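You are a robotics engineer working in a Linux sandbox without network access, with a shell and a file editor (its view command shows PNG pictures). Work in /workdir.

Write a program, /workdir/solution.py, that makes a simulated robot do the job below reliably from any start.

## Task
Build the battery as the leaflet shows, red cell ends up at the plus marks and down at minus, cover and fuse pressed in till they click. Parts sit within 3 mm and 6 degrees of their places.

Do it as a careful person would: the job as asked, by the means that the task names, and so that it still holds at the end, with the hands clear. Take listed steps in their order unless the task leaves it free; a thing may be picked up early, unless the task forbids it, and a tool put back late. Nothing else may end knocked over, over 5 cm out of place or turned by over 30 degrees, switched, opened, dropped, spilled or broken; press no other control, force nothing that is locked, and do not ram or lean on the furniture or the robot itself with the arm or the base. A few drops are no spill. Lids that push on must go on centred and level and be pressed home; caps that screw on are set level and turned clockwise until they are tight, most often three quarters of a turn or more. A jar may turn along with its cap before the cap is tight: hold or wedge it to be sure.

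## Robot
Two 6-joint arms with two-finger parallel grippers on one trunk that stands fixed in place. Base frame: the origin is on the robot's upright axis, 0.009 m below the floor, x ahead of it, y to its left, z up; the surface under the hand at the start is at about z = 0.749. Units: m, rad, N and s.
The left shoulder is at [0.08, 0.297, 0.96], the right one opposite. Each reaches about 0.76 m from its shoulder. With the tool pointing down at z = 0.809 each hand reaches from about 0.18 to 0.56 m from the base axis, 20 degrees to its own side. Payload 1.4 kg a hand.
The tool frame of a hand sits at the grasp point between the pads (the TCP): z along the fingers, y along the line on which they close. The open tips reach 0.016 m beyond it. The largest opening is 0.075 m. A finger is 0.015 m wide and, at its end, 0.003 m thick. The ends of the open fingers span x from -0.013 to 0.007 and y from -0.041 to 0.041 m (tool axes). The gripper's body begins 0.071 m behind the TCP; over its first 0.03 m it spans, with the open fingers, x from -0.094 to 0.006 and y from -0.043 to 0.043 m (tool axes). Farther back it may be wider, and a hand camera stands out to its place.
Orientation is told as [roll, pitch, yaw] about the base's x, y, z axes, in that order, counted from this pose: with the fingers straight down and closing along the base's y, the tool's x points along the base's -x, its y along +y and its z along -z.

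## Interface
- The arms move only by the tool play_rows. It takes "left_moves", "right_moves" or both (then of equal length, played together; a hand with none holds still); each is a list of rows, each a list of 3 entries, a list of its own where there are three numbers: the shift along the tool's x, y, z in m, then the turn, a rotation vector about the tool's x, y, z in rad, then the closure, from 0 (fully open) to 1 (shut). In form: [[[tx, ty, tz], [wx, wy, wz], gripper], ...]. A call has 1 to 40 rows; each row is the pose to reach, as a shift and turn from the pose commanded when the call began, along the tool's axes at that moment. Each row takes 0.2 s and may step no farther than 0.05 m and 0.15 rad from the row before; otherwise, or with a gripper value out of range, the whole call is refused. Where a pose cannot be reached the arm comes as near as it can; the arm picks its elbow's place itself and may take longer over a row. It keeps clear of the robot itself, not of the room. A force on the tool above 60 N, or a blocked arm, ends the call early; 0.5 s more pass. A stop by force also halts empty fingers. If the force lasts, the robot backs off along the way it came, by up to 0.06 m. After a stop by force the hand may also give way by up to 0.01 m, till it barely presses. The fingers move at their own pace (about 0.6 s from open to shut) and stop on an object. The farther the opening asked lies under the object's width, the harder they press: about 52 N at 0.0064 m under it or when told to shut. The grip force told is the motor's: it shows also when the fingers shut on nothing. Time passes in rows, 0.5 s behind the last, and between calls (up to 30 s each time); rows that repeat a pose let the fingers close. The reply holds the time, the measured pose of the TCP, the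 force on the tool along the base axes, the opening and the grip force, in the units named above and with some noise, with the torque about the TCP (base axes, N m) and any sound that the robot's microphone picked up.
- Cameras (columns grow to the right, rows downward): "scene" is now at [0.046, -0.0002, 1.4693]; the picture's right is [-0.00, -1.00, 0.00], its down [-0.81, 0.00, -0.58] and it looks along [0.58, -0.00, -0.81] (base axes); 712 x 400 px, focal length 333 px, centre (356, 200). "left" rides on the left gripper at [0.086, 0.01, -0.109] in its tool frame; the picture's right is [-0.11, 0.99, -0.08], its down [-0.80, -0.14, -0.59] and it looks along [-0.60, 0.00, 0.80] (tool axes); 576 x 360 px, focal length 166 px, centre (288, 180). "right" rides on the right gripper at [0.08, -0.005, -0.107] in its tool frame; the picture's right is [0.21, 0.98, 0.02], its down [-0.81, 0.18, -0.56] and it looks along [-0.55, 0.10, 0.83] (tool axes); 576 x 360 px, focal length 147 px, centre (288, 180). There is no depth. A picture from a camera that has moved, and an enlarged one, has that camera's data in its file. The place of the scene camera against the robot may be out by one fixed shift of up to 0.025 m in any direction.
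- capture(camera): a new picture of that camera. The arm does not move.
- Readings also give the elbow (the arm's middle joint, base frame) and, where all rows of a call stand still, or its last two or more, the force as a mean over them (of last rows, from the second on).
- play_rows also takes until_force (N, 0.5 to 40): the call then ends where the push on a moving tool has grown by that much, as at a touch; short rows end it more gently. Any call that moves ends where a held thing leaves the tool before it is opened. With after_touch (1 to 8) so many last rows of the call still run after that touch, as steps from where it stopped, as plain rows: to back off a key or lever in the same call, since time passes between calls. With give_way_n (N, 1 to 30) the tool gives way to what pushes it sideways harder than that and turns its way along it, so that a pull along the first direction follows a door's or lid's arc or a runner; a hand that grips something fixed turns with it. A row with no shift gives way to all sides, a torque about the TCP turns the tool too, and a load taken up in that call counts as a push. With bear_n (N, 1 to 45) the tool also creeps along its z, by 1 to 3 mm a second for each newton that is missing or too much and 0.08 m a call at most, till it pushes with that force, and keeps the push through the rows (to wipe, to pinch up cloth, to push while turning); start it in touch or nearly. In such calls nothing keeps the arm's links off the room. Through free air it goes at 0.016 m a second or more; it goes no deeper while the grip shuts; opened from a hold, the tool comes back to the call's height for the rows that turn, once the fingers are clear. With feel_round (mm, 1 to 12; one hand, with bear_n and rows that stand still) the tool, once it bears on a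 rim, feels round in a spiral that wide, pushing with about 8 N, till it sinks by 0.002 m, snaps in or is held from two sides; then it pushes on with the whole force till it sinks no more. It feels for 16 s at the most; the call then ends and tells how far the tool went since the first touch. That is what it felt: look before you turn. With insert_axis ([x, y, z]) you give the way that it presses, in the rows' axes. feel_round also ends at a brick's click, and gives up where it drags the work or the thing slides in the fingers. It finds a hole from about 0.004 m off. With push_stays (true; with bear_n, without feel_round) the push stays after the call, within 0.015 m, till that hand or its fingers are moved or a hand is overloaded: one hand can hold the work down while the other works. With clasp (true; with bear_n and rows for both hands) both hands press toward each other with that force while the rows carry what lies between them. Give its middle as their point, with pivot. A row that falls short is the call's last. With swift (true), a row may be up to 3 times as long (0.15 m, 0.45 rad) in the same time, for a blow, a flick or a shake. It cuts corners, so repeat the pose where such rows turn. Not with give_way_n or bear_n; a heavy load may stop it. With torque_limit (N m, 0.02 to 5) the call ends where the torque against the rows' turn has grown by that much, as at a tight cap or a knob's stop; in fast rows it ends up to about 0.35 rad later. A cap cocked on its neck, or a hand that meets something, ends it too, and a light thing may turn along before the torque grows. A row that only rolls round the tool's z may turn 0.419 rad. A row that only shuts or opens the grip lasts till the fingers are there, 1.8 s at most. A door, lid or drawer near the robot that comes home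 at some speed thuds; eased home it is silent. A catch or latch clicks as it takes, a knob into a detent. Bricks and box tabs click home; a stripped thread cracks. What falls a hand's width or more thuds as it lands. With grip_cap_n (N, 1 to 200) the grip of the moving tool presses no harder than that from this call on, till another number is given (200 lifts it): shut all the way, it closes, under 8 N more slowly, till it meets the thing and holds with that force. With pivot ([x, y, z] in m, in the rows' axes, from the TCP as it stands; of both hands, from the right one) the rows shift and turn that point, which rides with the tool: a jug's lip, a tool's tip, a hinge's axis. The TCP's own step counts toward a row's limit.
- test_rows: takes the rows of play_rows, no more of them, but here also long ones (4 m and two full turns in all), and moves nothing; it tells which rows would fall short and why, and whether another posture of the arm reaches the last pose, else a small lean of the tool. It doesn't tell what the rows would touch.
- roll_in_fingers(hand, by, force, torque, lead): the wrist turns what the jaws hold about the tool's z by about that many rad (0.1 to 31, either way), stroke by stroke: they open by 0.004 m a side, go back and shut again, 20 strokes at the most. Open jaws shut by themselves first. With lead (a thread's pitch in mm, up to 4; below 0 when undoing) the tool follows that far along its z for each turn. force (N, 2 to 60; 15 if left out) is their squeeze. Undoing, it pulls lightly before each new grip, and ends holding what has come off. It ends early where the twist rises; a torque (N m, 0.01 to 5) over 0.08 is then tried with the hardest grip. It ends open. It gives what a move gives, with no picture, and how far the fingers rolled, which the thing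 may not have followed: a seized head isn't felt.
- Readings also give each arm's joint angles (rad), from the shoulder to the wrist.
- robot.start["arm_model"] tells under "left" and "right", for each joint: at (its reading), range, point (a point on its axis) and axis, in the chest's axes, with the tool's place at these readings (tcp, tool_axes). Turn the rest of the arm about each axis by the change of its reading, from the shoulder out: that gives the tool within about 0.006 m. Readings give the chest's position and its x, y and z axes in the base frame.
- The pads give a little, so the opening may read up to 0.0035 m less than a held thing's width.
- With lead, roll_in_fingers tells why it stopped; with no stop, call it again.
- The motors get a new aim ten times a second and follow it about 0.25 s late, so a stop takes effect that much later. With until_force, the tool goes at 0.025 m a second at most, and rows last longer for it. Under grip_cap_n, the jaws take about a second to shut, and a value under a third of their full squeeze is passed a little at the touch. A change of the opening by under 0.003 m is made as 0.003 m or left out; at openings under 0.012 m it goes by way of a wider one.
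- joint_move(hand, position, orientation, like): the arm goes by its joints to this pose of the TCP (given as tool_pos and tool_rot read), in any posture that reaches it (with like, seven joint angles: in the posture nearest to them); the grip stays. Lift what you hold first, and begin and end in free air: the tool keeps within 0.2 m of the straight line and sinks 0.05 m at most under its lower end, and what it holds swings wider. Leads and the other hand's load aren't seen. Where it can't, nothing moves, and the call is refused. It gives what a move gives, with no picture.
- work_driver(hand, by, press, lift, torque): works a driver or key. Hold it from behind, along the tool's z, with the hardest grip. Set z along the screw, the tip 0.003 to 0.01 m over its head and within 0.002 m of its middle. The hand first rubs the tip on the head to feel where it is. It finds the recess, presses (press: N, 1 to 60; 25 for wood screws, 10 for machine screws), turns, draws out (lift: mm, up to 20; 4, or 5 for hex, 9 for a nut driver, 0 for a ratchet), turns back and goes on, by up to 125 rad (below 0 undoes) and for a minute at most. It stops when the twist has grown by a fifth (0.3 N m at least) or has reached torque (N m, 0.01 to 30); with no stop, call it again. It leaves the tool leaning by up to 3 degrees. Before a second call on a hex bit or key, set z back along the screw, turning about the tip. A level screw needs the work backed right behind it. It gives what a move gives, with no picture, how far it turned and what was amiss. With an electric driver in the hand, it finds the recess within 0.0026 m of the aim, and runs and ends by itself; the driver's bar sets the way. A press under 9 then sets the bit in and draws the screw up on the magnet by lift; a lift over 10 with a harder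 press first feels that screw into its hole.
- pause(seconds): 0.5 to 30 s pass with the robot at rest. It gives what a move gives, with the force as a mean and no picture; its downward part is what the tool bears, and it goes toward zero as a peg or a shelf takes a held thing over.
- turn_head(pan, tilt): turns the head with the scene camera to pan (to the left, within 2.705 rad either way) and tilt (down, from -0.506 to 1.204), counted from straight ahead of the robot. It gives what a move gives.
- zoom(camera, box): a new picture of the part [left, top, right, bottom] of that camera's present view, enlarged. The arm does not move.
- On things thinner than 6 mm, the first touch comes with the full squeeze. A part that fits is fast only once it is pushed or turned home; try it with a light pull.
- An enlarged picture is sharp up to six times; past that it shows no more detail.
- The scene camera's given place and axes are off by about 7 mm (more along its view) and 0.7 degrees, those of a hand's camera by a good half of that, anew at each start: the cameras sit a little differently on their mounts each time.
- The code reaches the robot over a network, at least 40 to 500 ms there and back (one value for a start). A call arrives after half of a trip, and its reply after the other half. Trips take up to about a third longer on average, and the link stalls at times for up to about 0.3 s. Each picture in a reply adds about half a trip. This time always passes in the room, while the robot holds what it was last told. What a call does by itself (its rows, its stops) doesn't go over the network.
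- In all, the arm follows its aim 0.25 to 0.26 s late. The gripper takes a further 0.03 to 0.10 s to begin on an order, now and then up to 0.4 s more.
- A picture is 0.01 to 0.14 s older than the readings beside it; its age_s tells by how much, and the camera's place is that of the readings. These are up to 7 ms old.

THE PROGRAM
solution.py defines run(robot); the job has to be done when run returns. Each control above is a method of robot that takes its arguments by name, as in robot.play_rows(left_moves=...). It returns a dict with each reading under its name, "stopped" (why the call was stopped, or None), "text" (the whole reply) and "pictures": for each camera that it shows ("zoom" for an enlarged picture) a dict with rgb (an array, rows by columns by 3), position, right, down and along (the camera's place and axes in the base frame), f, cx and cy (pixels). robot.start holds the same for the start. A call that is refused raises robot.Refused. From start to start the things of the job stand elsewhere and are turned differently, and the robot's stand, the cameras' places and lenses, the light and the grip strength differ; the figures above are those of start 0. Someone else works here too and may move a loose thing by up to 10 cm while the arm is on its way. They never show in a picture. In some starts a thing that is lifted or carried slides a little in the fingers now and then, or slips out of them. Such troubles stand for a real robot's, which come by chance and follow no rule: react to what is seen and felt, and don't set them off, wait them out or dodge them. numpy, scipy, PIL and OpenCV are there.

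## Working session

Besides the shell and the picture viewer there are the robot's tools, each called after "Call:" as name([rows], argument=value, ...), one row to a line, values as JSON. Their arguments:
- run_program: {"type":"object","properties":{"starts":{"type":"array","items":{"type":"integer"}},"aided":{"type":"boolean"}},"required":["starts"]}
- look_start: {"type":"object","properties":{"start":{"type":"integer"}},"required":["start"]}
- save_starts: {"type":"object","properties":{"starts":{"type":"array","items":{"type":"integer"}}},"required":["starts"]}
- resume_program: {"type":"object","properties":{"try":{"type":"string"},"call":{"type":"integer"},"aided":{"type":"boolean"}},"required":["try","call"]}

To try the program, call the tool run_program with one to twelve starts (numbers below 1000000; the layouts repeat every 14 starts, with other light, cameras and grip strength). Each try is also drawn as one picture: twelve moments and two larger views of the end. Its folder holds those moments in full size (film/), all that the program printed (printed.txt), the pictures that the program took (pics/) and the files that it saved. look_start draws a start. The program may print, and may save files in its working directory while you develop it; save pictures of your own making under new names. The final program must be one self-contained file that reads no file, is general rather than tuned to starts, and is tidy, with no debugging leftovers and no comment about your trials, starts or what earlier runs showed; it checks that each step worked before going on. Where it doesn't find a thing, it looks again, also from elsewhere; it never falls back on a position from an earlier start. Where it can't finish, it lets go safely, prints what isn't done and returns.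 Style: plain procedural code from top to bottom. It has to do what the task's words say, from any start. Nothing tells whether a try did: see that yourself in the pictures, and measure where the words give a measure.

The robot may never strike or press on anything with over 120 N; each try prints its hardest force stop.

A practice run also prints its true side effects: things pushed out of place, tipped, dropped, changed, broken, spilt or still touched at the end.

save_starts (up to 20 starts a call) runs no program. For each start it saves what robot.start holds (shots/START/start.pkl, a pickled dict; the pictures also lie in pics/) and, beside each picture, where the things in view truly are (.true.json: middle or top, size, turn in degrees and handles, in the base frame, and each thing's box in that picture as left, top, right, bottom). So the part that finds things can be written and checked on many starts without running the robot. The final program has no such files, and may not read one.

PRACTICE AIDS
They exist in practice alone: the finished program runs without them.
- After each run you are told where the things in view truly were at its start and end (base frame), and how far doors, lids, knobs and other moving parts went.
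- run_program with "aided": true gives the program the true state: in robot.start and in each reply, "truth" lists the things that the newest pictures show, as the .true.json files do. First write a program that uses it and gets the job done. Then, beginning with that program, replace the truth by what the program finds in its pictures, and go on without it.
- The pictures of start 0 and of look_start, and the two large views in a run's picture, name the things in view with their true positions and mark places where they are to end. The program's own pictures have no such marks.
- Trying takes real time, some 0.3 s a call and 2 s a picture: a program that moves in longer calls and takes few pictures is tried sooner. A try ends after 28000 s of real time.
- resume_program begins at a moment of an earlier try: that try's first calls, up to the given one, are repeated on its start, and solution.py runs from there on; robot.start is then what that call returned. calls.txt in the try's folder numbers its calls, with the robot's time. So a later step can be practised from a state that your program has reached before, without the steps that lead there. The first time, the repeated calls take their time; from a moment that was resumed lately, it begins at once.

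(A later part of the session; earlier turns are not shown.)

```bash
cd /workdir && cat src/8_handle.py src/9_job.py
```

```text
# ---------------------------------------------------------------- taking and putting

FINGERTIPS = TIP + [[0, -0.01, 0], [0, 0.01, 0]]


def lifted(hand, pose, height):
    """Motor angles for the pose raised to this height, with the tool leaning outward as far as that needs."""
    axis = unit(np.cross(pose[0] - shoulder(hand), UP))
    tries = [motor_angles(hand, (np.r_[pose[0][:2], height], turn(lean * axis) @ pose[1])) for lean in np.arange(0, 0.8, 0.03)]
    return np.clip(next((q for q in tries if joint_margin(q) > 0), max(tries, key=joint_margin)), JOINT_LOW, JOINT_HIGH)


def route_to(hand, end, held=None):
    """Motor angles up from where the hand is, across above everything, and down to the end pose."""
    start, maps = true_pose(hand), height_maps(others(held))
    cloud = gripper_cloud(hand, 5 * round(200 * ARM[hand]["width"]))
    if held:
        cloud = np.vstack([cloud, held["grip"][0] + part_cloud(held["kind"]) @ held["grip"][1].T])
    for height in np.arange(min(start[0][2], end[0][2], 0.99), 1.0, 0.01):
        across = np.linspace(*[lifted(hand, pose, max(height, pose[0][2])) for pose in (start, end)], 30)
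        if not any(crowding(maps, shifted(true_pose(hand, q), -0.018 * UP), cloud) for q in across):
            break
    up, down = [[lifted(hand, pose, z) for z in np.arange(pose[0][2], height, 0.015)] for pose in (start, end)]
    return up[1:] + list(across) + down[::-1]


def travel(robot, hand, end, held=None):
    return glide(robot, {hand: route_to(hand, end, held)}, 0.12 if held else 0.17)


def go_to_rest(robot, *hands):
    glide(robot, {hand: route_to(hand, rest_pose(hand)) for hand in hands}, 0.17)
    for hand in hands:
        ARM[hand]["local"] = np.zeros(6)


def refit(views, part, spread, holder=None, odds=0.8, reach=12):
    """Brings the part's pose and the arms' calibration into line with the pictures. Tells if the part is there."""
    before = part["pose"], {hand: arm["local"] for hand, arm in ARM.items()}
    from_hands = [view for view in views if view["camera"] in ARM]
    for reaches in ((reach, 5, 4), (4, 3, 2, 2)):
        pose, corrections, met, missed = fit_part(views, part, spread, reaches, True, holder)
        for view in from_hands:
            correct_arm(view, corrections[view["camera"]])
        part["pose"] = compose(true_pose(holder), pose) if holder else pose
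    dev_fit(views, part, before, met, missed, holder)  # DEV
    if met < max(20, odds * missed):
        part["pose"] = before[0]
        for view in from_hands:
            correct_arm(view, before[1][view["camera"]] - ARM[view["camera"]]["local"])
        return False
    if holder:
        part["grip"] = pose
    return True


def start_from_best(views, part, poses, spread):
    """Gives the part that one of the poses from which it fits the pictures best, and tells which it is."""
    scores = []
    for pose in poses:
        part["pose"] = pose
        met, missed = fit_part(views, part, spread, (14, 4, 3, 3), True)[2:]
        scores.append((met - missed) / (met + missed + 20))
    print("guesses", np.round(scores, 2))  # DEV
    part["pose"] = poses[np.argmax(scores)]
    return np.argmax(scores)


def close_views(robot, cameras, part, point, marks=()):
    views = [look_at(robot, camera, point, 3.6 if part["kind"] == "fuse" else 2.2) for camera in cameras]
    for view in views:
        if view["camera"] in ARM:
            align_hand(view, marks)
    return views


def likeliest_grip(views, hand, part):
    """Tries all the ways in which the part may have slid and swung between the pads."""
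    tool, pad = true_pose(hand), mid_pad(6)
    step, swing = (0.0005, 0.06) if part["kind"] == "fuse" else (0.001, 0.025)
    slides = step * np.array([(x, 0, z) for x in range(-14, 15) for z in range(-14, 15)])
    outlines, found = [], []
    for view in views:
        outline, seen = visible_outline(view, part)
        outline = outline[seen & in_picture(view, project(view, at(part["pose"], outline[:, :3])))]
        outlines += [(view, outline[::1 + len(outline) // 90])] * (len(outline) > 0)
    for angle in swing * np.arange(-12, 13):
        grip = compose((pad - ry(angle) @ pad, ry(angle)), part["grip"])
        scores = -np.linalg.norm(slides, axis=1) / step - abs(angle) / swing
        for view, outline in outlines:
            outline = placed(outline, compose(tool, grip))
            across = traced(view, outline)[2] * max(1, 0.8 * step * view["f"] / norm(view["pose"][0] - tool[0]))
            scores += contrast(view, outline, project(view, outline[:, :3] + (slides @ tool[1].T)[:, None]), across).sum(1)
        found.append((scores.max(), shifted(grip, slides[scores.argmax()])))
    grip = max(found, key=lambda f: f[0])[1]
    print("slid", ((compose(grip, invert(part["grip"]))[0] + (grip[1] @ part["grip"][1].T - np.eye(3)) @ pad) * 1000).round(1), np.degrees(turn_vector(grip[1] @ part["grip"][1].T)[1]).round(1))  # DEV
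    return grip


def measure_held(robot, hand, part, focus):
    """Measures how the part lies in the fingers. Tells if it was seen there."""
    part["pose"] = compose(true_pose(hand), part["grip"])
    views = close_views(robot, ("scene", OTHER[hand], hand), part, focus)
    part["pose"] = compose(true_pose(hand), part["grip"])
    part["pose"] = compose(true_pose(hand), likeliest_grip(views, hand, part))
    return refit(views, part, IN_FINGERS, hand, reach=5 if part["kind"] in ("cell", "fuse") else 20)


def holding(hand, hold):
    return -0.0045 < ARM[hand]["width"] - hold["width"] < 0.003


def height_left(hand, goal, points):
    return -shortfall(hand, goal, points)[0][:, 2].mean()


def swing_to(hand, goal, points):
    """Motor angles after the swing of the shoulder that brings the points to their height at the goal."""
    miss, J = shortfall(hand, goal, points)
    return ARM[hand]["q"] + [0, miss[:, 2].mean() / J[:, 2, 1].mean(), 0, 0, 0, 0]


def take(robot, plan):
    """Picks the part up as planned. Tells if it is in the fingers."""
    hand, part, hold = plan["hand"], plan["part"], plan["grasp"]
    part["pose"] = pose = plan["from"]
    ARM[hand].update(opening=hold["opening"] / 1000, local=np.zeros(6))
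    if not travel(robot, hand, backed(compose(pose, hold["pose"]), 0.012, 0.02)):
        return False
    middle, spread = middle_of(part), spread_of(part)
    views = close_views(robot, ("scene", hand), part, middle, KIT["loose"])
    reverse = compose((middle - rz(np.pi) @ middle, rz(np.pi)), pose)
    if part["kind"] == "fuse" and abs(pose[1][2, 2]) < 0.5 and start_from_best(views, part, [pose, reverse], spread):
        print("The fuse lies the other way round.")
        return False
    if not refit(views, part, spread):
        print("The", part["kind"], "is not where it was.")
        forget(part)
        KIT["near_views"] = views[1:]
        return False
    goal, room = compose(part["pose"], hold["pose"]), hold["opening"] / 1000 - hold["width"]
    rise = 0.005 if room > 0.011 else 0.017
    if not move(robot, hand, backed(goal, 0.012, rise), shifted(goal, rise * UP), speed=0.05):
        return False
    trim(robot, hand, goal, FINGERTIPS, np.clip(room / 10, 0.0005, 0.0014))
    glide(robot, {hand: [swing_to(hand, shifted(goal, max(rise - 0.008, 0) * UP), FINGERTIPS)]}, 0.02, False)
    if rise > 0.008:
        move(robot, hand, goal, speed=0.02, free=False)
    print("at grasp", (compose(invert(goal), true_pose(hand))[0] * 1000).round(1))  # DEV
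    if norm(true_pose(hand)[0] - goal[0]) < 0.006:
        set_opening(robot, hand, 0.0)
        found, nominal = compose(invert(true_pose(hand)), part["pose"]), invert(hold["pose"])
        part["grip"] = np.where([1, 0, 1], found[0], nominal[0]), nominal[1]
        print("gripped", ARM[hand]["width"], round(hold["width"], 4), (compose(invert(goal), true_pose(hand))[0] * 1000).round(1))  # DEV
        if holding(hand, hold) and move(robot, hand, shifted(true_pose(hand), 0.022 * UP), speed=0.05, free=False) and holding(hand, hold):
            return True
    print("The", part["kind"], "was not gripped.")
    let_go(robot, hand, hold["opening"])
    return False


def let_go(robot, hand, opening):
    """Stops pushing, opens the fingers to so many millimetres, and draws them back."""
    bear(robot, hand, 0)
    set_opening(robot, hand, opening / 1000)
    pose = backed(true_pose(hand))
    move(robot, hand, pose, shifted(pose, 0.02 * UP), speed=0.05, free=False)


def lowest_points(part, pose):
    """Points of the held part, in the tool's frame, that lead the way as it is lowered to the pose."""
    points = np.vstack(SOLIDS[part["kind"]])
    heights = points @ pose[1][2]
    points = points[heights < heights.min() + 1]
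    return at(part["grip"], points.mean(0, keepdims=True) if part["kind"] == "cell" else points[np.argsort(points @ [0.1, 1, 0.1])[[0, -1]]])


def tool_for(part, pose):
    """The tool's pose that has the held part at this pose."""
    return compose(pose, invert(part["grip"]))


def carry(robot, plan, pose):
    """Brings the held part to this pose. Tells if it is still in the fingers."""
    hand, part = plan["hand"], plan["part"]
    ARM[hand]["local"] = ARM[hand]["local"] / 2
    return travel(robot, hand, tool_for(part, pose), part) and holding(hand, plan["grasp"])


def put_down(robot, plan):
    """Sets the held part on a free place."""
    hand, part = plan["hand"], plan["part"]
    if carry(robot, plan, shifted(plan["to"], 0.02 * UP)):
        measure_held(robot, hand, part, middle_of(dict(part, pose=plan["to"])) + 0.02 * UP)
        goal = tool_for(part, plan["to"])
        move(robot, hand, shifted(goal, 0.012 * UP), shifted(goal, (plan["drop"] or -0.005) * UP), speed=0.03, free=False)
    let_go(robot, hand, plan["grasp"]["opening"])
    part.update(pose=plan["to"], propped=False)


def put_aside(robot, plan):
    """Sets the held part on the best free place for this grasp, or else back where it was."""
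    part, key = plan["part"], (plan["hand"], plan["number"])
    maps = height_maps(others(part))
    tables = [stand(maps, part["kind"], pose, [(0, 0)]) for pose in spare_poses(maps, part)]
    ways = [table[key] for table in tables if key in table] or [(0, plan["from"])]
    put_down(robot, dict(plan, to=min(ways, key=lambda way: way[0])[1], drop=0))


def watch(robot, hand, point):
    """Brings the hand's camera near to the point, from its own side."""
    R = rest_pose(hand)[1]
    ARM[hand]["opening"] = 0.0
    travel(robot, hand, (point + [-0.07, 0.27 * SIDE[hand], 0.11] - R @ ARM[hand]["mount"][0], R))


def lower_in(robot, plan, goal, points):
    """Lowers the held part from the mouth of its seat step by step, rubbing it round if it sticks. Tells if it is in far enough."""
    hand, (_, entry, _, enough) = plan["hand"], np.multiply(SEATS[plan["part"]["kind"]], KIT["scale"])
    end, forces = plan["drop"] if plan["drop"] > 0.004 else -0.004, [3, 6]
    left, stuck = height_left(hand, goal, points), False
    while left > min(enough, plan["drop"] + 0.003) and holding(hand, plan["grasp"]):
        if stuck and (not forces or left > entry + 0.006) or norm(shortfall(hand, goal, points)[0].mean(0)[:2]) > 0.008:
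            return left < enough
        if stuck:
            bear(robot, hand, forces.pop(0), points.mean(0), 1.5)
        else:
            step = 0.01 if left > entry - 0.004 else 0.025
            move(robot, hand, shifted(goal, max(left - step, end) * UP), speed=0.03, free=False)
        left, stuck = height_left(hand, goal, points), height_left(hand, goal, points) > left - 0.004
        print("lowered", len(forces), (shortfall(hand, goal, points)[0].mean(0) * 1000).round(1), plan["drop"])  # DEV
    return left < enough


def wedge_in(robot, plan, goal, points):
    """Works the blades of the held fuse down the funnel of its socket. Tells if the cameras show them there."""
    hand, part, seat = plan["hand"], plan["part"], plan["to"]
    for force, rub in ((4, 0), (8, 2), (12, 3), (16, 3), (0, 0)):
        bear(robot, hand, force, points.mean(0), rub)
    seen = measure_held(robot, hand, part, seat[0] + 0.007 * UP)
    u, v, z = within(seat, part["pose"][0])
    print("wedged", seen, np.round([u, v, z], 1), np.degrees(turn_vector(seat[1].T @ part["pose"][1])).round(1))  # DEV
    return seen and abs(u) < 1.0 and abs(v) < 2.2 and z < SEATS["fuse"][3]


def insert(robot, plan):
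    """Brings the held part over its seat and puts it in. Tells if it went in."""
    hand, part, seat = plan["hand"], plan["part"], plan["to"]
    _, entry, clear, _ = np.multiply(SEATS[part["kind"]], KIT["scale"])
    focus, fine = seat[0] + entry * UP, part["kind"] == "fuse"
    if not carry(robot, plan, shifted(seat, (clear + 0.018) * UP)):
        return False
    if fine:
        watch(robot, OTHER[hand], focus)
    for attempt in range(3):
        if not holding(hand, plan["grasp"]) or not measure_held(robot, hand, part, focus):
            return False
        goal, points = tool_for(part, seat), lowest_points(part, seat)
        rises = np.linspace(max(height_left(hand, goal, points), entry + 0.012), entry + 0.006, 6)
        if not glide(robot, {hand: [lifted(hand, goal, goal[0][2] + z) for z in rises]}, 0.05) or not holding(hand, plan["grasp"]):
            return False
        for _ in range(3 if fine or attempt else 1):
            measure_held(robot, hand, part, focus)
            goal, points = tool_for(part, seat), lowest_points(part, seat)
            if not trim(robot, hand, shifted(goal, entry * UP), points, 0.0005):
                break
        if height_left(hand, goal, points) < entry + 0.014:
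            glide(robot, {hand: [swing_to(hand, shifted(goal, (entry - 0.003) * UP), points)]}, 0.02, False)
            print("entering", (shortfall(hand, shifted(goal, entry * UP), points)[0].mean(0) * 1000).round(1))  # DEV
            if (wedge_in if fine else lower_in)(robot, plan, goal, points):
                return True
        print("The", part["kind"], "did not go in.")
        rise = 0.014 + max(entry - height_left(hand, goal, points), 0)
        move(robot, hand, shifted(true_pose(hand), rise * UP), speed=0.04, free=False)
    return False


def top_of(part):
    axis = part["pose"][1][:, 2]
    return part["pose"][0] + axis * np.sign(axis[2]) * KIT["scale"] * np.vstack(SOLIDS[part["kind"]])[:, 2].max()


def press_home(robot, part, most):
    """Presses on the part's top with the fingers a little apart, harder and harder till a little past its click."""
    maps, opening, ways = height_maps(others(None)), 9, []
    for hand, lean, bearing in itertools.product(SIDE, (0, 2, 4, 7, 10, 15, 20), range(-90, 91, 15) if part["kind"] == "cell" else [0]):
        R = KIT["board"][1] @ tool_axes(*np.radians([bearing, lean]))
        ways.append((pose_cost(maps, hand, (top_of(part) + 0.005 * UP - R @ TIP, R), opening, 0.003) + lean / 2, hand, R))
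    cost, hand, R = min(ways, key=lambda way: way[0])
    ARM[hand].update(opening=opening / 1000, local=np.zeros(6))
    if cost < np.inf and travel(robot, hand, (top_of(part) + 0.02 * UP - R @ TIP, R)):
        refit(close_views(robot, ("scene", hand), part, top_of(part), [part]), part, STANDING_PROUD)
        goal, clicks = (top_of(part) - R @ TIP, R), KIT["clicks"]
        move(robot, hand, shifted(goal, 0.006 * UP), speed=0.04)
        trim(robot, hand, goal, TIP[None], 0.0007)
        glide(robot, {hand: [swing_to(hand, shifted(goal, -0.002 * UP), TIP[None])]}, 0.02, False)
        for force in range(5, most + 1, 5):
            if force > most or not bear(robot, hand, force) or norm(shortfall(hand, goal, TIP[None])[0][0, :2]) > 0.007:
                break
            if KIT["clicks"] > clicks:
                most = min(most, force + 10)
            print("press", force, (shortfall(hand, goal, TIP[None])[0][0] * 1000).round(1), ARM[hand]["force"], ARM[hand]["width"])  # DEV
        print("pressed", force, KIT["clicks"] - clicks, R[2, 2])  # DEV
        let_go(robot, hand, opening)
    go_to_rest(robot, hand)


def slide_board(robot, goal):
    """Takes the board by both handles and slides it to the goal, aiming past that by as much as the wrists give."""
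    maps, grips = height_maps(others(None)), {}
    for hand, side in SIDE.items():
        holds = [grasp((u, side * HANDLE_V, HANDLE_TOP - 4), R, mid_pad(8), 8)["pose"] for u in (-30, 0, 30) for R in leaning(0, range(0, 45, 5))]
        costs = [pose_cost(maps, hand, compose(KIT["board"], hold), 26) + (0 if reachable(hand, compose(goal, hold)) else np.inf) for hold in holds]
        if min(costs) == np.inf:
            return False
        grips[hand] = compose(KIT["board"], holds[np.argmin(costs)])
        ARM[hand].update(opening=0.026, local=np.zeros(6))
    arrived = (glide(robot, {hand: route_to(hand, shifted(grips[hand], 0.04 * UP)) for hand in SIDE}, 0.17)
               and glide(robot, {hand: straight(hand, [grips[hand]]) for hand in SIDE}, 0.05))
    if arrived and all(0.003 < set_opening(robot, hand, 0.0) < 0.012 for hand in SIDE):
        past = shifted(goal, 0.006 * unit(goal[0] - KIT["board"][0]))
        ends = {hand: compose(past, compose(invert(KIT["board"]), true_pose(hand))) for hand in SIDE}
        force = 3.0
        for _ in range(50):
            left = {hand: (ends[hand][0] - true_pose(hand)[0]) * [1, 1, 0] for hand in SIDE}
            far = max(map(norm, left.values()))
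            print("slide", [(d * 1000).round(1) for d in left.values()], round(force, 1))  # DEV
            if far < 0.005 or force > 20:
                break
            step, aims = min(0.02, 0.7 * far), {}
            for hand, arm in ARM.items():
                q = motor_angles(hand, shifted(ends[hand], left[hand] * (step / far - 1)))
                aims[hand] = list(np.linspace(arm["aim"], q - arm["sag"] + strain(hand, force * left[hand] / far), 5)[1:])
            if not play(robot, aims):
                break
            gone = far - max(norm((ends[hand][0] - true_pose(hand)[0])[:2]) for hand in SIDE)
            force += (2.0 if far > 0.02 else 1.0) * np.clip(0.8 - gone / step, -1, 1)
        play(robot, {hand: list(np.linspace(arm["aim"], arm["q"] - arm["sag"], 5)) for hand, arm in ARM.items()})
        put_board(shifted(goal, -sum(left.values()) / 2))
    for hand in SIDE:
        set_opening(robot, hand, 0.026)
    glide(robot, {hand: straight(hand, [shifted(true_pose(hand), 0.045 * UP)]) for hand in SIDE}, 0.05, False)
    go_to_rest(robot, *SIDE)
    return find_board(robot)


# ---------------------------------------------------------------- the job

WORKING_DISTANCE = 0.38
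CLICKING = ("cover", "fuse")


def build_order(robot):
    """The leaflet's steps as (kind, seat on the board): back row, then front row, each with its plus marks first."""
    view, redness = look_at(robot, "scene", at(KIT["board"], (LABEL_U, 0, 0))), []
    for u, v in POCKETS:
        r, g, _ = np.median(sample(view["image"], project(view, at(KIT["board"], circle(LABEL_U + u, v, 0.7, 7)[None, :, :3])))[0], axis=0)
        redness.append((r - g) / (r + g + 1))
    plus = [(k % 2 == 1) == (np.median(redness[1::2]) > np.median(redness[::2])) for k in range(len(POCKETS))]
    order = sorted(range(len(POCKETS)), key=lambda k: (-POCKETS[k][0], not plus[k]))
    return ([("cell", ((*POCKETS[k], SEATS["cell"][0]), FLAT if plus[k] else UPSIDE_DOWN)) for k in order]
            + [(kind, ((0, 0, SEATS[kind][0]), FLAT)) for kind in ("spacer", "contact board", "cover", "fuse")])


def seat_pose(kind, seat):
    if kind == "fuse":
        cover = built("cover")[0]["pose"]
        return at(cover, (0, 0, SOCKET_TOP - SEATS[kind][1])), rz(heading(cover[1][:, 0]))
    return at(KIT["board"], seat[0]), KIT["board"][1] @ seat[1]


def look_from_elsewhere(robot):
    """Seeks the missing parts all over the table, and with the hands' cameras behind what hides them from the head."""
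    take_stock(robot, wide=True)
    for hand, side in SIDE.items():
        if any(map(missing, SOLIDS)):
            ARM[hand]["opening"] = FULL_OPENING
            travel(robot, hand, (at(KIT["board"], (70, -40 * side, 200)), tool_axes(-1.3 * side, 0.5)))
            views = [look(robot, hand, at(KIT["board"], corners((-60, v - 90, 0), (170, v + 90, 0)))) for v in (0, 170 * side)]
            align_hand(views[0])
            seek_missing([dict(view, pose=views[0]["pose"]) for view in views], ())
            go_to_rest(robot, hand)


def plan_step(kind, seat):
    """The next pick and place for this step. What lies loose on the battery is taken first."""
    pose, parts = seat_pose(kind, seat), [part for part in KIT["loose"] if part["kind"] == kind]
    parts = [part for part in parts if part["pose"][1][2, 2] * pose[1][2, 2] > -0.5] or parts * (not missing(kind))
    stray = next((part for part in KIT["loose"] if over_battery(middle_of(part), 5)), None)
    if stray and not any(part is stray for part in parts):
        return plan_move(stray, None, True)
    drops = [(0, 0), (0.006, 0.3), (0.013, 0.6)] if kind == "cell" else [(0, 0), (0.003, 1)]
    goal = stand(height_maps(others(stray)), kind, pose, drops, SEATS[kind][1] * KIT["scale"] + 0.015)
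    for regrasp in (False, True):
        plans = list(filter(None, [plan_move(part, goal, regrasp) for part in ([stray] if stray else parts)]))
        if any(plan["cost"] < 9 for plan in plans):
            break
    return min(plans, key=lambda plan: plan["cost"], default=None)


def carry_out(robot, plan):
    """One pick and place, from rest to rest. Tells if the part was left at its seat."""
    hand, part, at_seat = plan["hand"], plan["part"], False
    print("PLAN", part["kind"], hand, round(plan["cost"], 1), plan["last"], plan["drop"], plan["number"], round(plan["grasp"]["width"], 3), within(KIT["board"], plan["from"][0]).round(), within(KIT["board"], plan["to"][0]).round())  # DEV
    worked = take(robot, plan)
    if worked and not plan["last"]:
        put_down(robot, plan)
    elif worked:
        worked = insert(robot, plan)
        if part["kind"] == "fuse":
            go_to_rest(robot, OTHER[hand])
        at_seat = worked or not holding(hand, plan["grasp"])
        if at_seat:
            print("let go", worked, ARM[hand]["width"])  # DEV
            let_go(robot, hand, plan["grasp"]["opening"])
        else:
            put_aside(robot, plan)
    if not worked:
        KIT["failed"].append((part["kind"], hand, plan["number"]))
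    go_to_rest(robot, hand)
    return at_seat


def height_over_seat(robot, part, seat):
    """How high (mm) the part stands over its seat; None if it isn't there, and infinite if it is askew."""
    entry, enough = SEATS[part["kind"]][1::2]
    part["pose"] = seat
    views = close_views(robot, ("scene", *SIDE), part, middle_of(part))
    if not refit(views, part, STANDING_PROUD, odds=1.3):
        start_from_best(views, part, [shifted(seat, rise * KIT["scale"] * UP) for rise in np.linspace(0, entry, 4 + int(entry / 12))], ASKEW)
        if not refit(views, part, ASKEW):
            return None
    off = (part["pose"][0] - seat[0]) / KIT["scale"]
    tilt = norm(part["pose"][1][:, 2] - seat[1][:, 2])
    print("SEATED", part["kind"], off.round(1), np.degrees(tilt).round(1))  # DEV
    return off[2] if norm(off[:2]) < 2.7 and off[2] < enough + 1 and tilt < (0.5 if part["kind"] == "fuse" else 0.07) else np.inf


def settle(robot, part, seat):
    """Checks the loose part in its seat and presses it home where that is needed. If it is home, it counts as built."""
    clicking = part["kind"] in CLICKING
    for presses in range(4):
        height = height_over_seat(robot, part, seat)
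        if height is None or height == np.inf:
            break
        if height < 1.8 and (not clicking or KIT["clicks"] or presses == 3):
            forget(part)
            KIT["built"].append(dict(part, seat=seat, silent=clicking and not KIT["clicks"]))
            KIT.update(failed=[], clicks=0)
            return True
        if presses < 3:
            press_home(robot, part, (55 if clicking else 15) + 15 * min(presses, 1))
    print("The", part["kind"], "is not in its seat.")
    part["propped"] = True
    return False


def check_stack(robot):
    """After a mishap, sees whether the parts that only lie on the cells are still in their seats."""
    while KIT["built"] and KIT["built"][-1]["kind"] in ON_RAILS:
        part = KIT["built"].pop()
        height = height_over_seat(robot, part, part["seat"])
        if height is not None and height < 1.8:
            KIT["built"].append(part)
            return
        KIT["loose"].append(part)


def start_up(robot):
    """Finds the kit board and calibrates by it. Tells if that worked."""
    renew_aims(robot)
    glide(robot, {hand: [rest_angles(hand)] for hand in SIDE})
    for pan, tilt in ((-0.1, 1.0), (0.2, 0.9), (-0.4, 0.9), (0.0, 1.15)):
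        robot.turn_head(pan=pan, tilt=tilt)
        KIT["camera"] = camera_pose(robot.capture(camera="scene")["pictures"]["scene"])
        views = find_board(robot) and survey(robot, False)
        if views:
            seek_missing(views, (), SEARCH_ORDER[:3])
            sight_fingers(robot)
            return sight_board(robot) or (find_board(robot) and sight_board(robot))
    return False


def clear_the_way(robot, goal):
    """Puts on the board the loose parts that it would run into on its way to the goal."""
    for _ in range(5):
        take_stock(robot)
        reach = within(KIT["board"], goal[0])[0]
        strays = [part for part in KIT["loose"] if not on_board(middle_of(part))
                  and np.all(np.abs(within(KIT["board"], middle_of(part))[:2] - (reach / 2, 0)) < (175 + abs(reach) / 2, 315))]
        plan = next(filter(None, (plan_move(part, None, True) for part in strays)), None)
        if plan is None:
            return
        carry_out(robot, plan)


def move_board(robot, goal):
    """Slides the board to the goal. Tells if it is there."""
    for _ in range(3):
        clear_the_way(robot, goal)
        slide_board(robot, goal)
        print("BOARD", ((KIT["board"][0] - goal[0]) * 1000).round(1), np.degrees(turn_vector(KIT["board"][1] @ goal[1].T)).round(1))  # DEV
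        if norm((KIT["board"][0] - goal[0])[:2]) < 0.012:
            return True
    return False


def try_step(robot, kind, seat):
    """One move toward having a part of this kind in this seat. Tells if there was any to make."""
    if not take_stock(robot):
        return False
    pose = seat_pose(kind, seat)
    for part in KIT["loose"]:
        if part["kind"] == kind and norm(part["pose"][0] - pose[0]) < 0.006 and part["pose"][1][:, 2] @ pose[1][:, 2] > 0.9:
            if settle(robot, part, pose):
                return True
    plan = plan_step(kind, seat)
    if not plan:
        look_from_elsewhere(robot)
        plan = plan_step(kind, seat)
    if plan and not (carry_out(robot, plan) and settle(robot, plan["part"], plan["to"])) and plan["last"]:
        check_stack(robot)
    return bool(plan)


def build(robot):
    """Takes the leaflet's steps in turn, as far as they can be done. Gives those that are left."""
    steps, done, tries = build_order(robot), len(KIT["built"]), 0
    while len(KIT["built"]) < len(steps) and tries < 12:
        dev_save(len(KIT["built"]))  # DEV
        tries += 1 if try_step(robot, *steps[len(KIT["built"])]) else 5
        if len(KIT["built"]) > done:
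            done, tries = len(KIT["built"]), 0
    return steps[len(KIT["built"]):]


def do_job(robot):
    """Gives a list of what is not done."""
    if not start_up(robot):
        return ["the kit board was not found, and nothing is built"]
    KIT["home"] = home = KIT["board"]
    dev_save("start")  # DEV
    move_board(robot, shifted(home, home[1][:, 0] * (WORKING_DISTANCE - home[0][0])))
    sight_board(robot)
    KIT["clicks"] = 0
    left = [kind for kind, _ in build(robot)]
    faults = [f"{left.count(kind)} x {kind} to be built in" for kind in SOLIDS if kind in left]
    faults += ["no click was heard from the " + part["kind"] for part in KIT["built"] if part["silent"]]
    dev_save("built")  # DEV
    if not move_board(robot, home):
        faults.append("the kit board is not quite back in its place")
    return faults


def run(robot):
    set_up(robot)
    try:
        faults = do_job(robot)
    except robot.Refused as refusal:
        faults = [f"only {len(KIT['built'])} parts are built in, since the robot refused a call ({refusal})"]
        for hand, arm in ARM.items():
            let_go(robot, hand, min(arm["width"] + 0.014, FULL_OPENING) * 1000)
    print("Not done: " + "; ".join(faults) + "." if faults else "The battery is built.")
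```

```bash
cd /workdir && cat src/2_motion.py src/7_plan.py dev/replay.py dev/logger.py
```

```text
# ---------------------------------------------------------------- moving

def take_readings(reply):
    KIT["clicks"] += any(sound in str(reply.get("heard")) for sound in ("click", "snap"))
    for hand, arm in ARM.items():
        R = Rotation.from_euler("xyz", reply[hand + "_tool_rot"]).as_matrix() @ DOWN
        arm["q"] = inverse(hand, (np.array(reply[hand + "_tool_pos"]), R))
        arm["width"] = reply[hand + "_width"]
        arm["force"] = np.array(reply[hand + "_wrist_force"])


def set_up(robot):
    KIT.clear()
    KIT.update(scale=0.001, f=robot.start["pictures"]["scene"]["f"], board=(WORK_HEIGHT * UP, np.eye(3)),
               loose=[], built=[], failed=[], clicks=0)
    for hand in SIDE:
        model, picture = robot.start["arm_model"][hand], robot.start["pictures"][hand]
        pose = np.add(model["tcp"], robot.start["chest position"]), Rotation.from_matrix(model["tool_axes"]).as_matrix().T
        ARM[hand] = {"aim": inverse(hand, pose), "opening": FULL_OPENING, "f": picture["f"],
                     "mount": compose(invert(pose), camera_pose(picture)), "errors": np.zeros(15),
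                     "local": np.zeros(6), "moves": np.zeros(6), "tips": [], "sightings": [],
                     "lag": np.array([0.006, 0.003, 0.0175, 0.02, 0.018, 0.0145]),
                     "sag": np.array([0, 0.004, 0.003, 0, 0, 0])}
    take_readings(robot.start)


def joint_lag(hand, q):
    """How far friction keeps each joint behind its aim."""
    return ARM[hand]["lag"] + [0, 0.0027 * abs(weight_torques(q)[1]), 0, 0, 0, 0]


def renew_aims(robot):
    """Gives each arm an absolute aim, from which the relative rows can be counted. Any stop resets both."""
    for hand, arm in ARM.items():
        arm["aim"] = arm["q"]
        for rise in (0.0, 0.01, 0.03):
            p, R = shifted(forward(hand, np.clip(arm["q"], JOINT_LOW - 0.04, JOINT_HIGH + 0.04)), rise * UP)
            try:
                take_readings(robot.joint_move(hand=hand, position=p.tolist(),
                                               orientation=Rotation.from_matrix(R @ DOWN).as_euler("xyz").tolist()))
            except robot.Refused:
                continue
            arm["aim"] = inverse(hand, (p, R))
            break


def play(robot, aims):
    """Plays a list of joint aims for one or both hands. Tells if they ran to their end."""
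    poses = {hand: [forward(hand, ARM[hand]["aim"])] for hand in aims}
    for row in zip(*aims.values()):
        ends = {hand: (poses[hand][-1], forward(hand, np.clip(q, JOINT_LOW - [0, 0, 0.15, 0.045, 0.07, 0.07], JOINT_HIGH + 0.045)))
                for hand, q in zip(aims, row)}
        n = 1 + int(max(max(norm(b[0] - a[0]) / 0.049, norm(turn_vector(a[1].T @ b[1])) / 0.148) for a, b in ends.values()))
        for hand, (a, b) in ends.items():
            poses[hand] += [between(a, b, (i + 1) / n) for i in range(n)]
    for first in range(0, len(next(iter(poses.values()))) - 1, 40):
        moves = {}
        for hand, path in poses.items():
            closure = float(np.clip(1 - ARM[hand]["opening"] / FULL_OPENING, 0, 1))
            part = path[first + 1:first + 41]
            steps = [compose(invert(path[first]), pose) for pose in part]
            moves[hand + "_moves"] = [[p.tolist(), turn_vector(R).tolist(), closure] for p, R in steps]
            ARM[hand]["aim"] = inverse(hand, part[-1])
        try:
            reply = robot.play_rows(**moves)
            take_readings(reply)
        except robot.Refused as refusal:
            reply = {"stopped": str(refusal) or "refused"}
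        if reply["stopped"] or "out of reach" in reply["text"]:
            print("A move was stopped:", reply["stopped"] or "out of reach")
            renew_aims(robot)
            return False
    return True


def lead_friction(hand, path):
    """Aims that make the joints follow the path in spite of their friction, and each joint's last way."""
    arm = ARM[hand]
    path = np.array(path)
    ways, aims = np.zeros_like(path), path.copy()
    for j, least in enumerate((0.0015, 0.004, 0.004, 0.003, 0.003, 0.003)):
        way, mark = 0.0, path[0, j]
        for k in range(1, len(path)):
            if way * (path[k, j] - mark) > 0:
                mark = path[k, j]
            else:
                ahead = path[k:, j] - mark
                far = ahead[np.abs(ahead) > least]
                if len(far) and np.sign(far[0]) != way and np.abs(ahead[:2]).max() > least:
                    way = np.sign(far[0])
                    aims[k, j] = mark + way * max(abs(ahead[0]), min(1.5 * (way * ahead).max(), 3 * least))
            ways[k, j] = way
    ways[0] = ways[1]
    aims = [q + way * joint_lag(hand, q) - arm["sag"] for q, way in zip([*aims, path[-1]], [*ways, ways[-1]])]
    return aims + aims[-1:], ways[-1]


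def glide(robot, routes, speed=0.2, free=True):
    """Takes one or both hands smoothly along lists of motor angles. In free air the friction is learnt."""
    routes = {hand: np.array([ARM[hand]["q"], *route]) for hand, route in routes.items()}
    lengths = {}
    for hand, route in routes.items():
        poses = [forward(hand, q) for q in route]
        lengths[hand] = np.cumsum([0] + [max(norm(b[0] - a[0]), 0.33 * norm(turn_vector(a[1].T @ b[1])), 1e-6)
                                         for a, b in zip(poses, poses[1:])])
    n = 1 + int(max(s[-1] for s in lengths.values()) / (0.2 * speed))
    pace = np.ones(n) if n < 2 else np.r_[0.5, np.ones(n - 1), 0.6, 0.25]
    share = np.r_[0, np.cumsum(pace) / pace.sum()]
    aims, ways, paths = {}, {}, {}
    for hand, route in routes.items():
        paths[hand] = np.array([np.interp(share * lengths[hand][-1], lengths[hand], column) for column in route.T]).T
        aims[hand], ways[hand] = lead_friction(hand, paths[hand])
    if not play(robot, aims):
        return False
    for hand, path in paths.items():
        arm = ARM[hand]
        ran = free & (np.abs(path[-1] - path[max(0, len(path) - 5)]) > 0.02)
        error = np.clip(arm["q"] - path[-1], -0.012, 0.012) * ran * np.maximum(0.07, 1 / (arm["moves"] + 3))
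        arm["lag"] -= error * ways[hand]
        arm["sag"] += error * [0.3, 1, 1, 0.7, 0.3, 0.3]
        arm["moves"] += ran
        print("glide", hand, ((arm["q"] - path[-1]) * 1000).round(), ((forward(hand, arm["q"])[0] - forward(hand, path[-1])[0]) * 1000).round(1), ways[hand], arm["force"], arm["width"])  # DEV
    return True


def straight(hand, poses):
    """Motor angles along straight lines from the present pose through the given ones."""
    route = []
    for a, b in zip([true_pose(hand), *poses], poses):
        n = 1 + int(max(norm(b[0] - a[0]) / 0.02, norm(turn_vector(a[1].T @ b[1])) / 0.15))
        route += [np.clip(motor_angles(hand, between(a, b, (i + 1) / n)), JOINT_LOW, JOINT_HIGH) for i in range(n)]
    return route


def move(robot, hand, *poses, speed=0.1, free=True):
    return glide(robot, {hand: straight(hand, poses)}, speed, free)


def set_opening(robot, hand, opening):
    ARM[hand]["opening"] = opening
    play(robot, {hand: [ARM[hand]["aim"]] * 3})
    return ARM[hand]["width"]


def rest_pose(hand):
    """Beside the board, with the hand's camera looking over it from under the fingers."""
    return np.array([0.31, 0.44 * SIDE[hand], 0.99]), tool_axes(-0.65 * SIDE[hand], 0.62)


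def rest_angles(hand):
    return motor_angles(hand, rest_pose(hand))


def shortfall(hand, goal, points):
    """What points of the tool lack of their places at the goal, and how each joint moves them."""
    p, R = true_pose(hand)
    return goal[0] - p + points @ (goal[1] - R).T, np.array([jacobian(hand, ARM[hand]["q"], point)[:3] for point in points])


def trim(robot, hand, goal, points, tolerance):
    """Turns the wrist till a swing of the shoulder alone would bring the points to the goal. Tells if any turn was needed.

    Small moves of all joints at once are not precise; the wrist's alone are.
    """
    for attempt in range(7):
        miss, J = shortfall(hand, goal, points)
        swing = J[:, :2, 1] / J[:, 2, 1].mean()
        miss = (miss[:, :2] - swing * miss[:, 2].mean()).ravel() / np.sqrt(len(points))
        J = (J[:, :2, 3:] - swing[..., None] * J[:, 2, 3:].mean(0)).reshape(-1, 3) / np.sqrt(len(points))
        step = np.linalg.solve(J.T @ J + np.diag([1e-4, 1e-4, 2e-4]), J.T @ miss)
        step = np.sign(step) * np.maximum(np.abs(step), 0.0031) * (np.abs(step) * np.linalg.norm(J, axis=0) > 0.5 * tolerance)
        print("trim", hand, round(norm(miss) * 1000, 2), (step * 1000).round(1), (ARM[hand]["q"] * 1000).round(1))  # DEV
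        if norm(miss) < tolerance * (1 + 0.1 * attempt) or not step.any():
            break
        if not play(robot, {hand: lead_friction(hand, [ARM[hand]["q"], ARM[hand]["q"] + np.r_[0, 0, 0, step]])[0]}):
            break
    return attempt > 0


def strain(hand, force, point=TIP):
    """How far the joints' aims must lie ahead for the point of the tool to push with this force."""
    return jacobian(hand, inverse(hand, true_pose(hand)), point)[:3].T @ force / JOINT_STIFFNESS


def bear(robot, hand, force, point=TIP, rub=0.0):
    """Pushes down with so many newtons, rubbing round with a sideways force if asked."""
    arm = ARM[hand]
    aim = arm["q"] - arm["sag"] + strain(hand, -force * UP, point)
    aims = list(np.linspace(arm["aim"], aim, 5)[1:])
    if rub:
        aims += [aim + rub * min(1, (20 - k) / 6) * (strain(hand, rz(k)[:, 0], point) + [0, 0, 0, 0, 0, 0.02 * np.sin(0.6 * k)]) for k in range(21)]
    return play(robot, {hand: aims})


# ---------------------------------------------------------------- planning

MAP_CORNER, MAP_SIZE = np.array([0.0, -0.75]), (900, 1500)
CLEARANCES = ((1, np.inf), (2, 8.0), (4, 2.5), (7, 0.8), (12, 0.2))    # what it costs to come nearer than so many mm
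TRUNK = [corners((-0.1, -0.6, 0.0), (0.165, 0.6, 0.88)), corners((-0.1, -0.4, 0.0), (0.135, 0.4, 0.99))]
SPARE_SPOTS = [(75, 185), (75, 130), (88, 60), (88, 0), (88, -60), (-90, -115), (-60, -110), (-95, -240),
               (-100, -92), (-103, -30), (-120, 60)]


def map_cells(points):
    return np.clip(np.round((points[:, :2] - MAP_CORNER) * 1000).astype(np.int32), 0, np.subtract(MAP_SIZE, 1))


def height_maps(parts):
    """The heights of all that is in the way, on a millimetre grid, widened by each of the clearances."""
    heights = np.full(MAP_SIZE, KIT["board"][0][2] - KIT["scale"] * BOARD_THICKNESS, np.float32)
    leaflet = at(KIT["home"], block(230, 0, 70, 200, 0, 300))
    for solid in sorted(fixtures() + solids_of(parts) + [leaflet] + TRUNK, key=lambda solid: solid[:, 2].max()):
        cv2.fillConvexPoly(heights, cv2.convexHull(map_cells(solid)[:, ::-1].astype(np.int32)), solid[:, 2].max())
    return [cv2.dilate(heights, cv2.getStructuringElement(cv2.MORPH_ELLIPSE, (2 * r + 1,) * 2)) for r, _ in CLEARANCES]


def crowding(maps, pose, cloud):
    """What it costs to have these points, given in the frame of the pose, so near to other things."""
    points = pose[0] + cloud @ pose[1].T
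    (i, j), z, worst = map_cells(points).T, points[:, 2] + 0.001, 0.0
    for heights, (_, cost) in zip(maps[::-1], CLEARANCES[::-1]):
        under = heights[i, j] > z
        if not under.any():
            break
        i, j, z, worst = i[under], j[under], z[under], cost
    return worst


def skin(solid, step):
    """Points all over a convex solid."""
    points = [solid]
    for a, b, c in solid[ConvexHull(solid).simplices]:
        n = 1 + int(max(norm(b - a), norm(c - a), norm(c - b)) / step)
        i, j = np.triu_indices(n + 1)
        points.append(a + np.outer(i / n, b - a) + np.outer(1 - j / n, c - a))
    points = np.vstack(points)
    return points[np.unique(np.round(points / step), axis=0, return_index=True)[1]]


@functools.lru_cache(maxsize=None)
def gripper_cloud(hand, opening):
    """Points on the gripper, in the tool's frame, at an opening in whole millimetres."""
    solids = gripper_solids(hand, opening / 1000)
    return np.vstack([skin(s, 0.002) for s in solids[:2]] + [skin(s, 0.007) for s in solids[2:4]]
                     + [skin(s + 0.003 * np.sign(s - s.mean(0)), 0.011) for s in solids[4:]])


def part_cloud(kind):
    return np.vstack([skin(solid, 5.0) for solid in SOLIDS[kind]]) * KIT["scale"]


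def grasp(point, axes, pad, width, cost=0.0, spare=14):
    """A grasp in the part's frame, with the given point of the pads (tool frame, m) at the part's point (mm)."""
    width = width * KIT["scale"]
    return {"pose": (np.multiply(point, KIT["scale"]) - axes @ pad, axes), "width": width, "cost": cost,
            "opening": round(min(1000 * width + spare, 1000 * FULL_OPENING))}


def mid_pad(depth):
    """The middle of the pads, so many millimetres from their ends."""
    return TIP + np.array([0, 0, -depth]) / 1000


def pad_corner(axes, way):
    """The end of the pads that reaches farthest that way."""
    return TIP + np.array([6.2 * np.clip(6 * axes[:, 0] @ way, -1, 1), 0, 0]) / 1000


def leaning(bearing, degrees):
    return [tool_axes(bearing, np.radians(lean)) for lean in degrees]


def grasps_of(kind):
    upright, across = (-20, -10, 0, 10, 20, 30, 40), np.pi / 2
    if kind == "cell":
        return ([grasp(end @ [0, 0, 32.5 - down], end @ R, mid_pad(depth), 18, cost)
                 for end in (FLAT, UPSIDE_DOWN) for down, depth, cost in ((7, 5.5, 0.6), (12, 9, 0.0))
                 for R in leaning(0, (-50, -44, -15, 0, 10, 20, 30, 40, 52, 58))]
                + [grasp((0, 0, 0), R, mid_pad(6), 18) for R in leaning(0, (-120, -90, -60, 60, 90, 120))])
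    if kind == "spacer":
        return [grasp((0, v, 7), R, mid_pad(4.5), 47, abs(v) / 30) for v in (0, -22, 22, -42, 42) for R in leaning(across, upright)]
    if kind == "contact board":
        return [grasp(4 * R[:, 2] * [1, 1, 0] + [0, 0, 2.6], R, pad_corner(R, -UP), width)
                for bearing, width in ((0, 32), (across, 16)) for R in leaning(bearing, upright)]
    if kind == "cover":
        return ([grasp((0, 0, COVER_TOP - 14), R, mid_pad(9), 53, 0, 16) for R in leaning(across, upright)]
                + [grasp((0, v, COVER_TOP - 14), R, mid_pad(9), 53, 3, 16) for v in (-44, 44) for R in leaning(across, (-45, 0, 25, 50))]
                + [grasp(4 * R[:, 2] * [1, 1, 0] + [0, 0, COVER_TOP + 1.0], R, pad_corner(R, -UP), 26.2, 1.5)
                   for R in leaning(0, (-41, -36, 0, 15, 30, 45, 52, 58, 70, 80, 89))]
                + [grasp((-21, 0, COVER_TOP / 2), ON_SIDE.T @ R, mid_pad(7), COVER_TOP, 4, 10)
                   for bearing in (-across, across) for R in leaning(bearing, upright)])
    flat = (56, 60, 75, 90, 105, 120, 130, 138, -42, -50, -60, -75, -90, -105, -120, -124)
    return ([grasp((2.4 * np.sign(R[0, 2]), 0, 13 - 4.5 * R[2, 2]), R, pad_corner(R, (np.sign(R[0, 2]), 0, 0)), 18.8, 0, 12) for R in leaning(0, flat)]
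            + [grasp((2.4, 0, 9.45), ON_SIDE.T @ R, pad_corner(R, -UP), 18.9, 3, 12)
               for bearing in (-across, across) for R in leaning(bearing, (-10, 0, 10))]
            + [grasp((0, 0, 14), R, mid_pad(4), 18.8, 0, 12) for R in leaning(0, (-15, 0, 15, 30, 160, 180, 200))]
            + [grasp((0, 0, 6), R, pad_corner(R, UP), 15.1, 2, 12) for R in leaning(0, (146, 160, 180, 200, 215, 228, 234))])


def twins(kind, pose):
    """The poses in which the part looks the same as in this one."""
    n = 24 if kind == "cell" else 2
    return [(pose[0], pose[1] @ rz(2 * np.pi * k / n)) for k in range(n)]


def backed(pose, distance=0.012, rise=0.0):
    """The tool drawn back along its fingers, and raised."""
    return pose[0] - distance * pose[1][:, 2] + rise * UP, pose[1]


def pose_cost(maps, hand, pose, opening, rise=0.025):
    """How awkward it is to bring the tool to this pose; infinite where it can't be done."""
    if pose[1][2, 2] > -0.45:
        return np.inf
    q = motor_angles(hand, pose)
    margin = joint_margin(q)
    if margin > 0.02:
        margin = min(margin, joint_margin(motor_angles(hand, shifted(pose, rise * UP))))
    if margin <= 0.02:
        return np.inf
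    cloud = gripper_cloud(hand, opening)
    cost = crowding(maps, pose, cloud)
    if cost < np.inf:
        cost = max(cost, crowding(maps, backed(pose), cloud))
    return cost + 0.05 / margin + 3 * (1 + pose[1][2, 2]) + 0.3 * (q[4] ** 2 + q[5] ** 2)


def stand(maps, kind, pose, drops, rise=0.025):
    """For each hand and grasp, the best way to hold the part in this pose: (cost, twin, height of letting go)."""
    table = {}
    for hand, (k, hold) in itertools.product(SIDE, enumerate(grasps_of(kind))):
        ways = []
        for twin in twins(kind, pose):
            tool = compose(twin, hold["pose"])
            if abs(tool[1][2, 1]) < 0.3 and tool[1][2, 2] < -0.45 and joint_margin(inverse(hand, tool)) > -0.1:
                ways += [(pose_cost(maps, hand, shifted(tool, drop * UP), hold["opening"], rise - drop) + price, twin, drop)
                         for drop, price in drops]
        best = min(ways, key=lambda way: way[0], default=(np.inf,))
        if best[0] < np.inf:
            table[hand, k] = (best[0] + hold["cost"] / 2 + 0.5 * KIT["failed"].count((kind, hand, k)), *best[1:])
    return table


def spare_poses(maps, part):
    """Free places on the board, in sight of the head, where the part can be put down to be taken afresh."""
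    kind, cloud, poses = part["kind"], part_cloud(part["kind"]), []
    middle = SOLIDS[kind][0].mean(0)
    faces = {"cell": [FLAT, UPSIDE_DOWN, ON_SIDE], "cover": [FLAT, ON_SIDE], "fuse": [ON_SIDE, UPSIDE_DOWN]}.get(kind, [FLAT])
    unseen = hidden(KIT["camera"][0], at(KIT["board"], [(u - 20, v, 0) for u, v in SPARE_SPOTS]), solids_of(others(part)))
    for (u, v), face in itertools.product(np.array(SPARE_SPOTS)[~unseen], faces):
        for angle in np.radians(np.arange(0, 360 if face is ON_SIDE else 30 if kind == "cell" else 180, 45 if kind == "cell" else 30)):
            R = KIT["board"][1] @ rz(angle) @ face
            pose = at((at(KIT["board"], (u, v, resting_height(kind, face))), R), -middle), R
            if crowding(maps, pose, cloud) < 0.5:
                poses.append(pose)
    return poses


def best_link(a, b):
    """The cheapest hand and grasp that serve in both tables: (cost, key)."""
    return min(((a[key][0] + b[key][0], key) for key in a if key in b), default=(np.inf, None))


def plan_move(part, goal, regrasp):
    """The first pick and place on the cheapest way to the goal's table, or, with no goal, to a free place."""
    kind, maps = part["kind"], height_maps(others(part))
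    tables = [stand(maps, kind, part["pose"], [(0, 0)]), goal or {}]
    if regrasp:
        drops = [(0, 0), (0.007, 3)] if kind == "fuse" else [(0, 0)]
        tables += [stand(maps, kind, pose, drops) for pose in spare_poses(maps, part)]
    best, open_ends = {0: (0.0, None, None)}, [0]
    while open_ends:
        i = min(open_ends, key=lambda n: best[n][0])
        open_ends.remove(i)
        if i == 1 or (i and goal is None):
            cost, j, (hand, k) = best[i]
            return {"cost": cost, "part": part, "hand": hand, "number": k, "grasp": grasps_of(kind)[k], "from": tables[0][hand, k][1],
                    "to": tables[j][hand, k][1], "drop": tables[j][hand, k][2], "last": j == 1}
        picks = {key: way for key, way in tables[i].items() if not way[2]}
        for j in range(1, len(tables)):
            cost, key = best_link(picks, tables[j])
            if best[i][0] + cost + 2 < best.get(j, (np.inf,))[0]:
                best[j] = (best[i][0] + cost + 2, *(best[i][1:] if i else (j, key)))
                open_ends += [j] * (j not in open_ends)
    return None


import sys; sys.path.insert(0,'/workdir/dev')
from util import *
import sol
from sol import *
class Fake:
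    def __init__(s,run): s.start=calls(run)[0][2]
def show(view,outlines,name='a.png',sc=2,hits=None):
    im=cv2.resize(view['image'][:,:,::-1].clip(0,255).astype(np.uint8),None,fx=sc,fy=sc,interpolation=cv2.INTER_CUBIC)
    for k,p in enumerate(project(view,outlines[:,:3])):
        if np.abs(p).max()<5000: cv2.circle(im,tuple(((p*sc-.5)*16).astype(int)),16,(0,255,255) if hits is None or hits[k] else (255,0,255),-1,cv2.LINE_AA,4)
    if name: cv2.imwrite(name,im)
    return im
def truth(run,upto=10**9):
    T={}
    for c in calls(run)[:upto]:
        t=c[2].get('truth',[])
        if isinstance(t,dict): t=t.get('things',sum([v['things'] if isinstance(v,dict) else v for v in t.values()],[]))
        for x in t: T.setdefault((x['name'],tuple(np.round(x['centre'],2))),x)
    return list(T.values())
def true_board(run):
    b=[t for t in truth(run) if t['name']=='battery kit board'][0]
    s=b['size'][0]/.6
    return np.array([b['centre'][0],b['centre'][1],b['foot_top_z'][0]+.012*s]),s,b['yaw']+90
def begin(run):
    L=calls(run); set_up(Fake(run))
    KIT.update(scale=0.001,f=L[0][2]['pictures']['scene']['f'])
    KIT['camera']=camera_pose(pic(run,5))
    keep=sol.look; sol.look=lambda r,c,p: as_view(pic(run,6),'scene')
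    find_board(None); sol.look=keep
    return L
RUNS=[f'runs/010_start{i}' for i in (0,1,2,3,5,7,8,9,10,11,12,13)]
def draw_parts(v,parts,sc=1):
    O=[]
    for p in parts:
        o=placed(part_outline(p,within(p['pose'],v['pose'][0])),p['pose']);O.append(o[~hidden(v['pose'][0],o[:,:3],solids_of(parts))])
    return show(v,np.vstack(O),None,sc)
def case(run,n):
    who,a,k,part,V=pickle.load(open(f'{run}/case{n:03d}.pkl','rb'));ARM.update(a);KIT.clear();KIT.update(k)
    for i,v in enumerate(V): v['image']=cv2.GaussianBlur(pic(run,n-len(V)+1+i)['rgb'].astype(np.float32),(0,0),.8)
    for v in V:
        if v['camera'] in ARM and 'stoop' in KIT: v['pose']=hand_camera(v['camera'],true_pose(v['camera'],v['q']))
    return who,part,V
def serve(V):
    it=iter(V); sol.look_at=lambda *a: next(it)
_CALLS=[]
exec("def dev_fit"+open('/workdir/dev/logger.py').read().split("def dev_fit")[1].split("def dev_save")[0].replace("'fit%03d%s.jpg' % (len(_CALLS), tag)","'/workdir/a.png'").replace(", [1, 95]",""))
sol.dev_fit=dev_fit
def state(run,n):
    a,k=pickle.load(open(f'{run}/state{n:03d}.pkl','rb'));ARM.update(a);KIT.clear();KIT.update(k)

# ---- development logging wrapper
import pickle as _pickle, time as _time, traceback as _tb, builtins as _bi
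_LOGF = open('log.txt', 'w')
_CALLS = []
def print(*a, **k):
    _bi.print('[%d]' % len(_CALLS), *a, **k, file=_LOGF); _LOGF.flush()
np.set_printoptions(precision=4, suppress=True, linewidth=200)
class _Log:
    def __init__(s, r):
        s._r = r; s.start = r.start; s.Refused = r.Refused; s._f = open('calls.pkl', 'wb'); s._put('start', {}, r.start)
    def _put(s, n, k, r):
        d = {a: b for a, b in r.items() if a != 'pictures'}
        d['pictures'] = {c: {a: b for a, b in p.items() if a != 'rgb'} for c, p in r.get('pictures', {}).items()}
        _pickle.dump((n, k, d, _time.time()), s._f); s._f.flush()
    def __getattr__(s, n):
        def f(**k):
            r = getattr(s._r, n)(**k); _CALLS.append(n); s._put(n, k, r)
            for l in r.get('text', '').split('\n'):
                if n != 'test_rows' and any(w in l for w in ('leant', 'out of reach', 'heard', 'left the', 'slip')): print('TEXT', l[:150])
            return r
        return f
_run = run
def run(robot):
    t = _time.time()
    try:
        _run(_Log(robot))
    except Exception:
        print(_tb.format_exc()); _bi.print(_tb.format_exc()[-500:])
    _bi.print('real s', round(_time.time() - t), 'cpu', round(_time.process_time()))
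def dev_fit(views, part, before, met, missed, holder, tag=''):
    m, shown, hits = KIT['last_fit']; ims = {}; k = 0; stats = []
    for v, o, _ in m:
        im = ims.setdefault(v['camera'], (255 * (v['image'][:, :, ::-1] / 255) ** .7).astype(np.uint8).copy())
        for p, s, h in zip(project(v, o[:, :3]), shown[k:], hits[k:]):
            if s: im[int(p[1]), int(p[0])] = (0, 255, 255) if h else (255, 0, 255)
        stats.append(f"{v['camera'][0]}{hits[k:k+len(o)].sum()}/{shown[k:k+len(o)].sum()}"); k += len(o)
    cv2.imwrite('fit%03d%s.jpg' % (len(_CALLS), tag), np.hstack([im[20:380, 68:644] if im.shape[0] > 360 else im for im in ims.values()]), [1, 95])
    d = compose(invert(before[0]), part['pose'])
    extra = ('grip change', ((compose(invert(true_pose(holder)), part['pose'])[0] - part['grip'][0]) * 1000).round(1)) if holder else ()
    print('fit', part['kind'], *stats, 'moved', ((part['pose'][0] - before[0][0]) * 1000).round(1), np.degrees(turn_vector(d[1])).round(1), *extra, (ARM[views[-1]['camera']]['local'] * 1000).round())
def dev_save(name):
    _pickle.dump((ARM, {k: v for k, v in KIT.items() if k != 'last_fit'}), open('state%03d.pkl' % len(_CALLS), 'wb')); print('STATE', name)
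def dev_load(path):
    a, k = _pickle.load(open(path, 'rb')); ARM.update(a); KIT.update({'failed': [], 'clicks': 0}); KIT.update(k)
import sys as _sys
_close_views = close_views
def close_views(robot, cameras, part, point, marks=()):
    before = _pickle.loads(_pickle.dumps(ARM))
    views = _close_views(robot, cameras, part, point, marks)
    for h in ARM: before[h]['q'] = ARM[h]['q']
    _pickle.dump((_sys._getframe(1).f_code.co_name, before, {k: v for k, v in KIT.items() if k not in ('last_fit', 'near_views')}, part, [dict(v, image=None) for v in views]), open('case%03d.pkl' % len(_CALLS), 'wb'))
    return views
```

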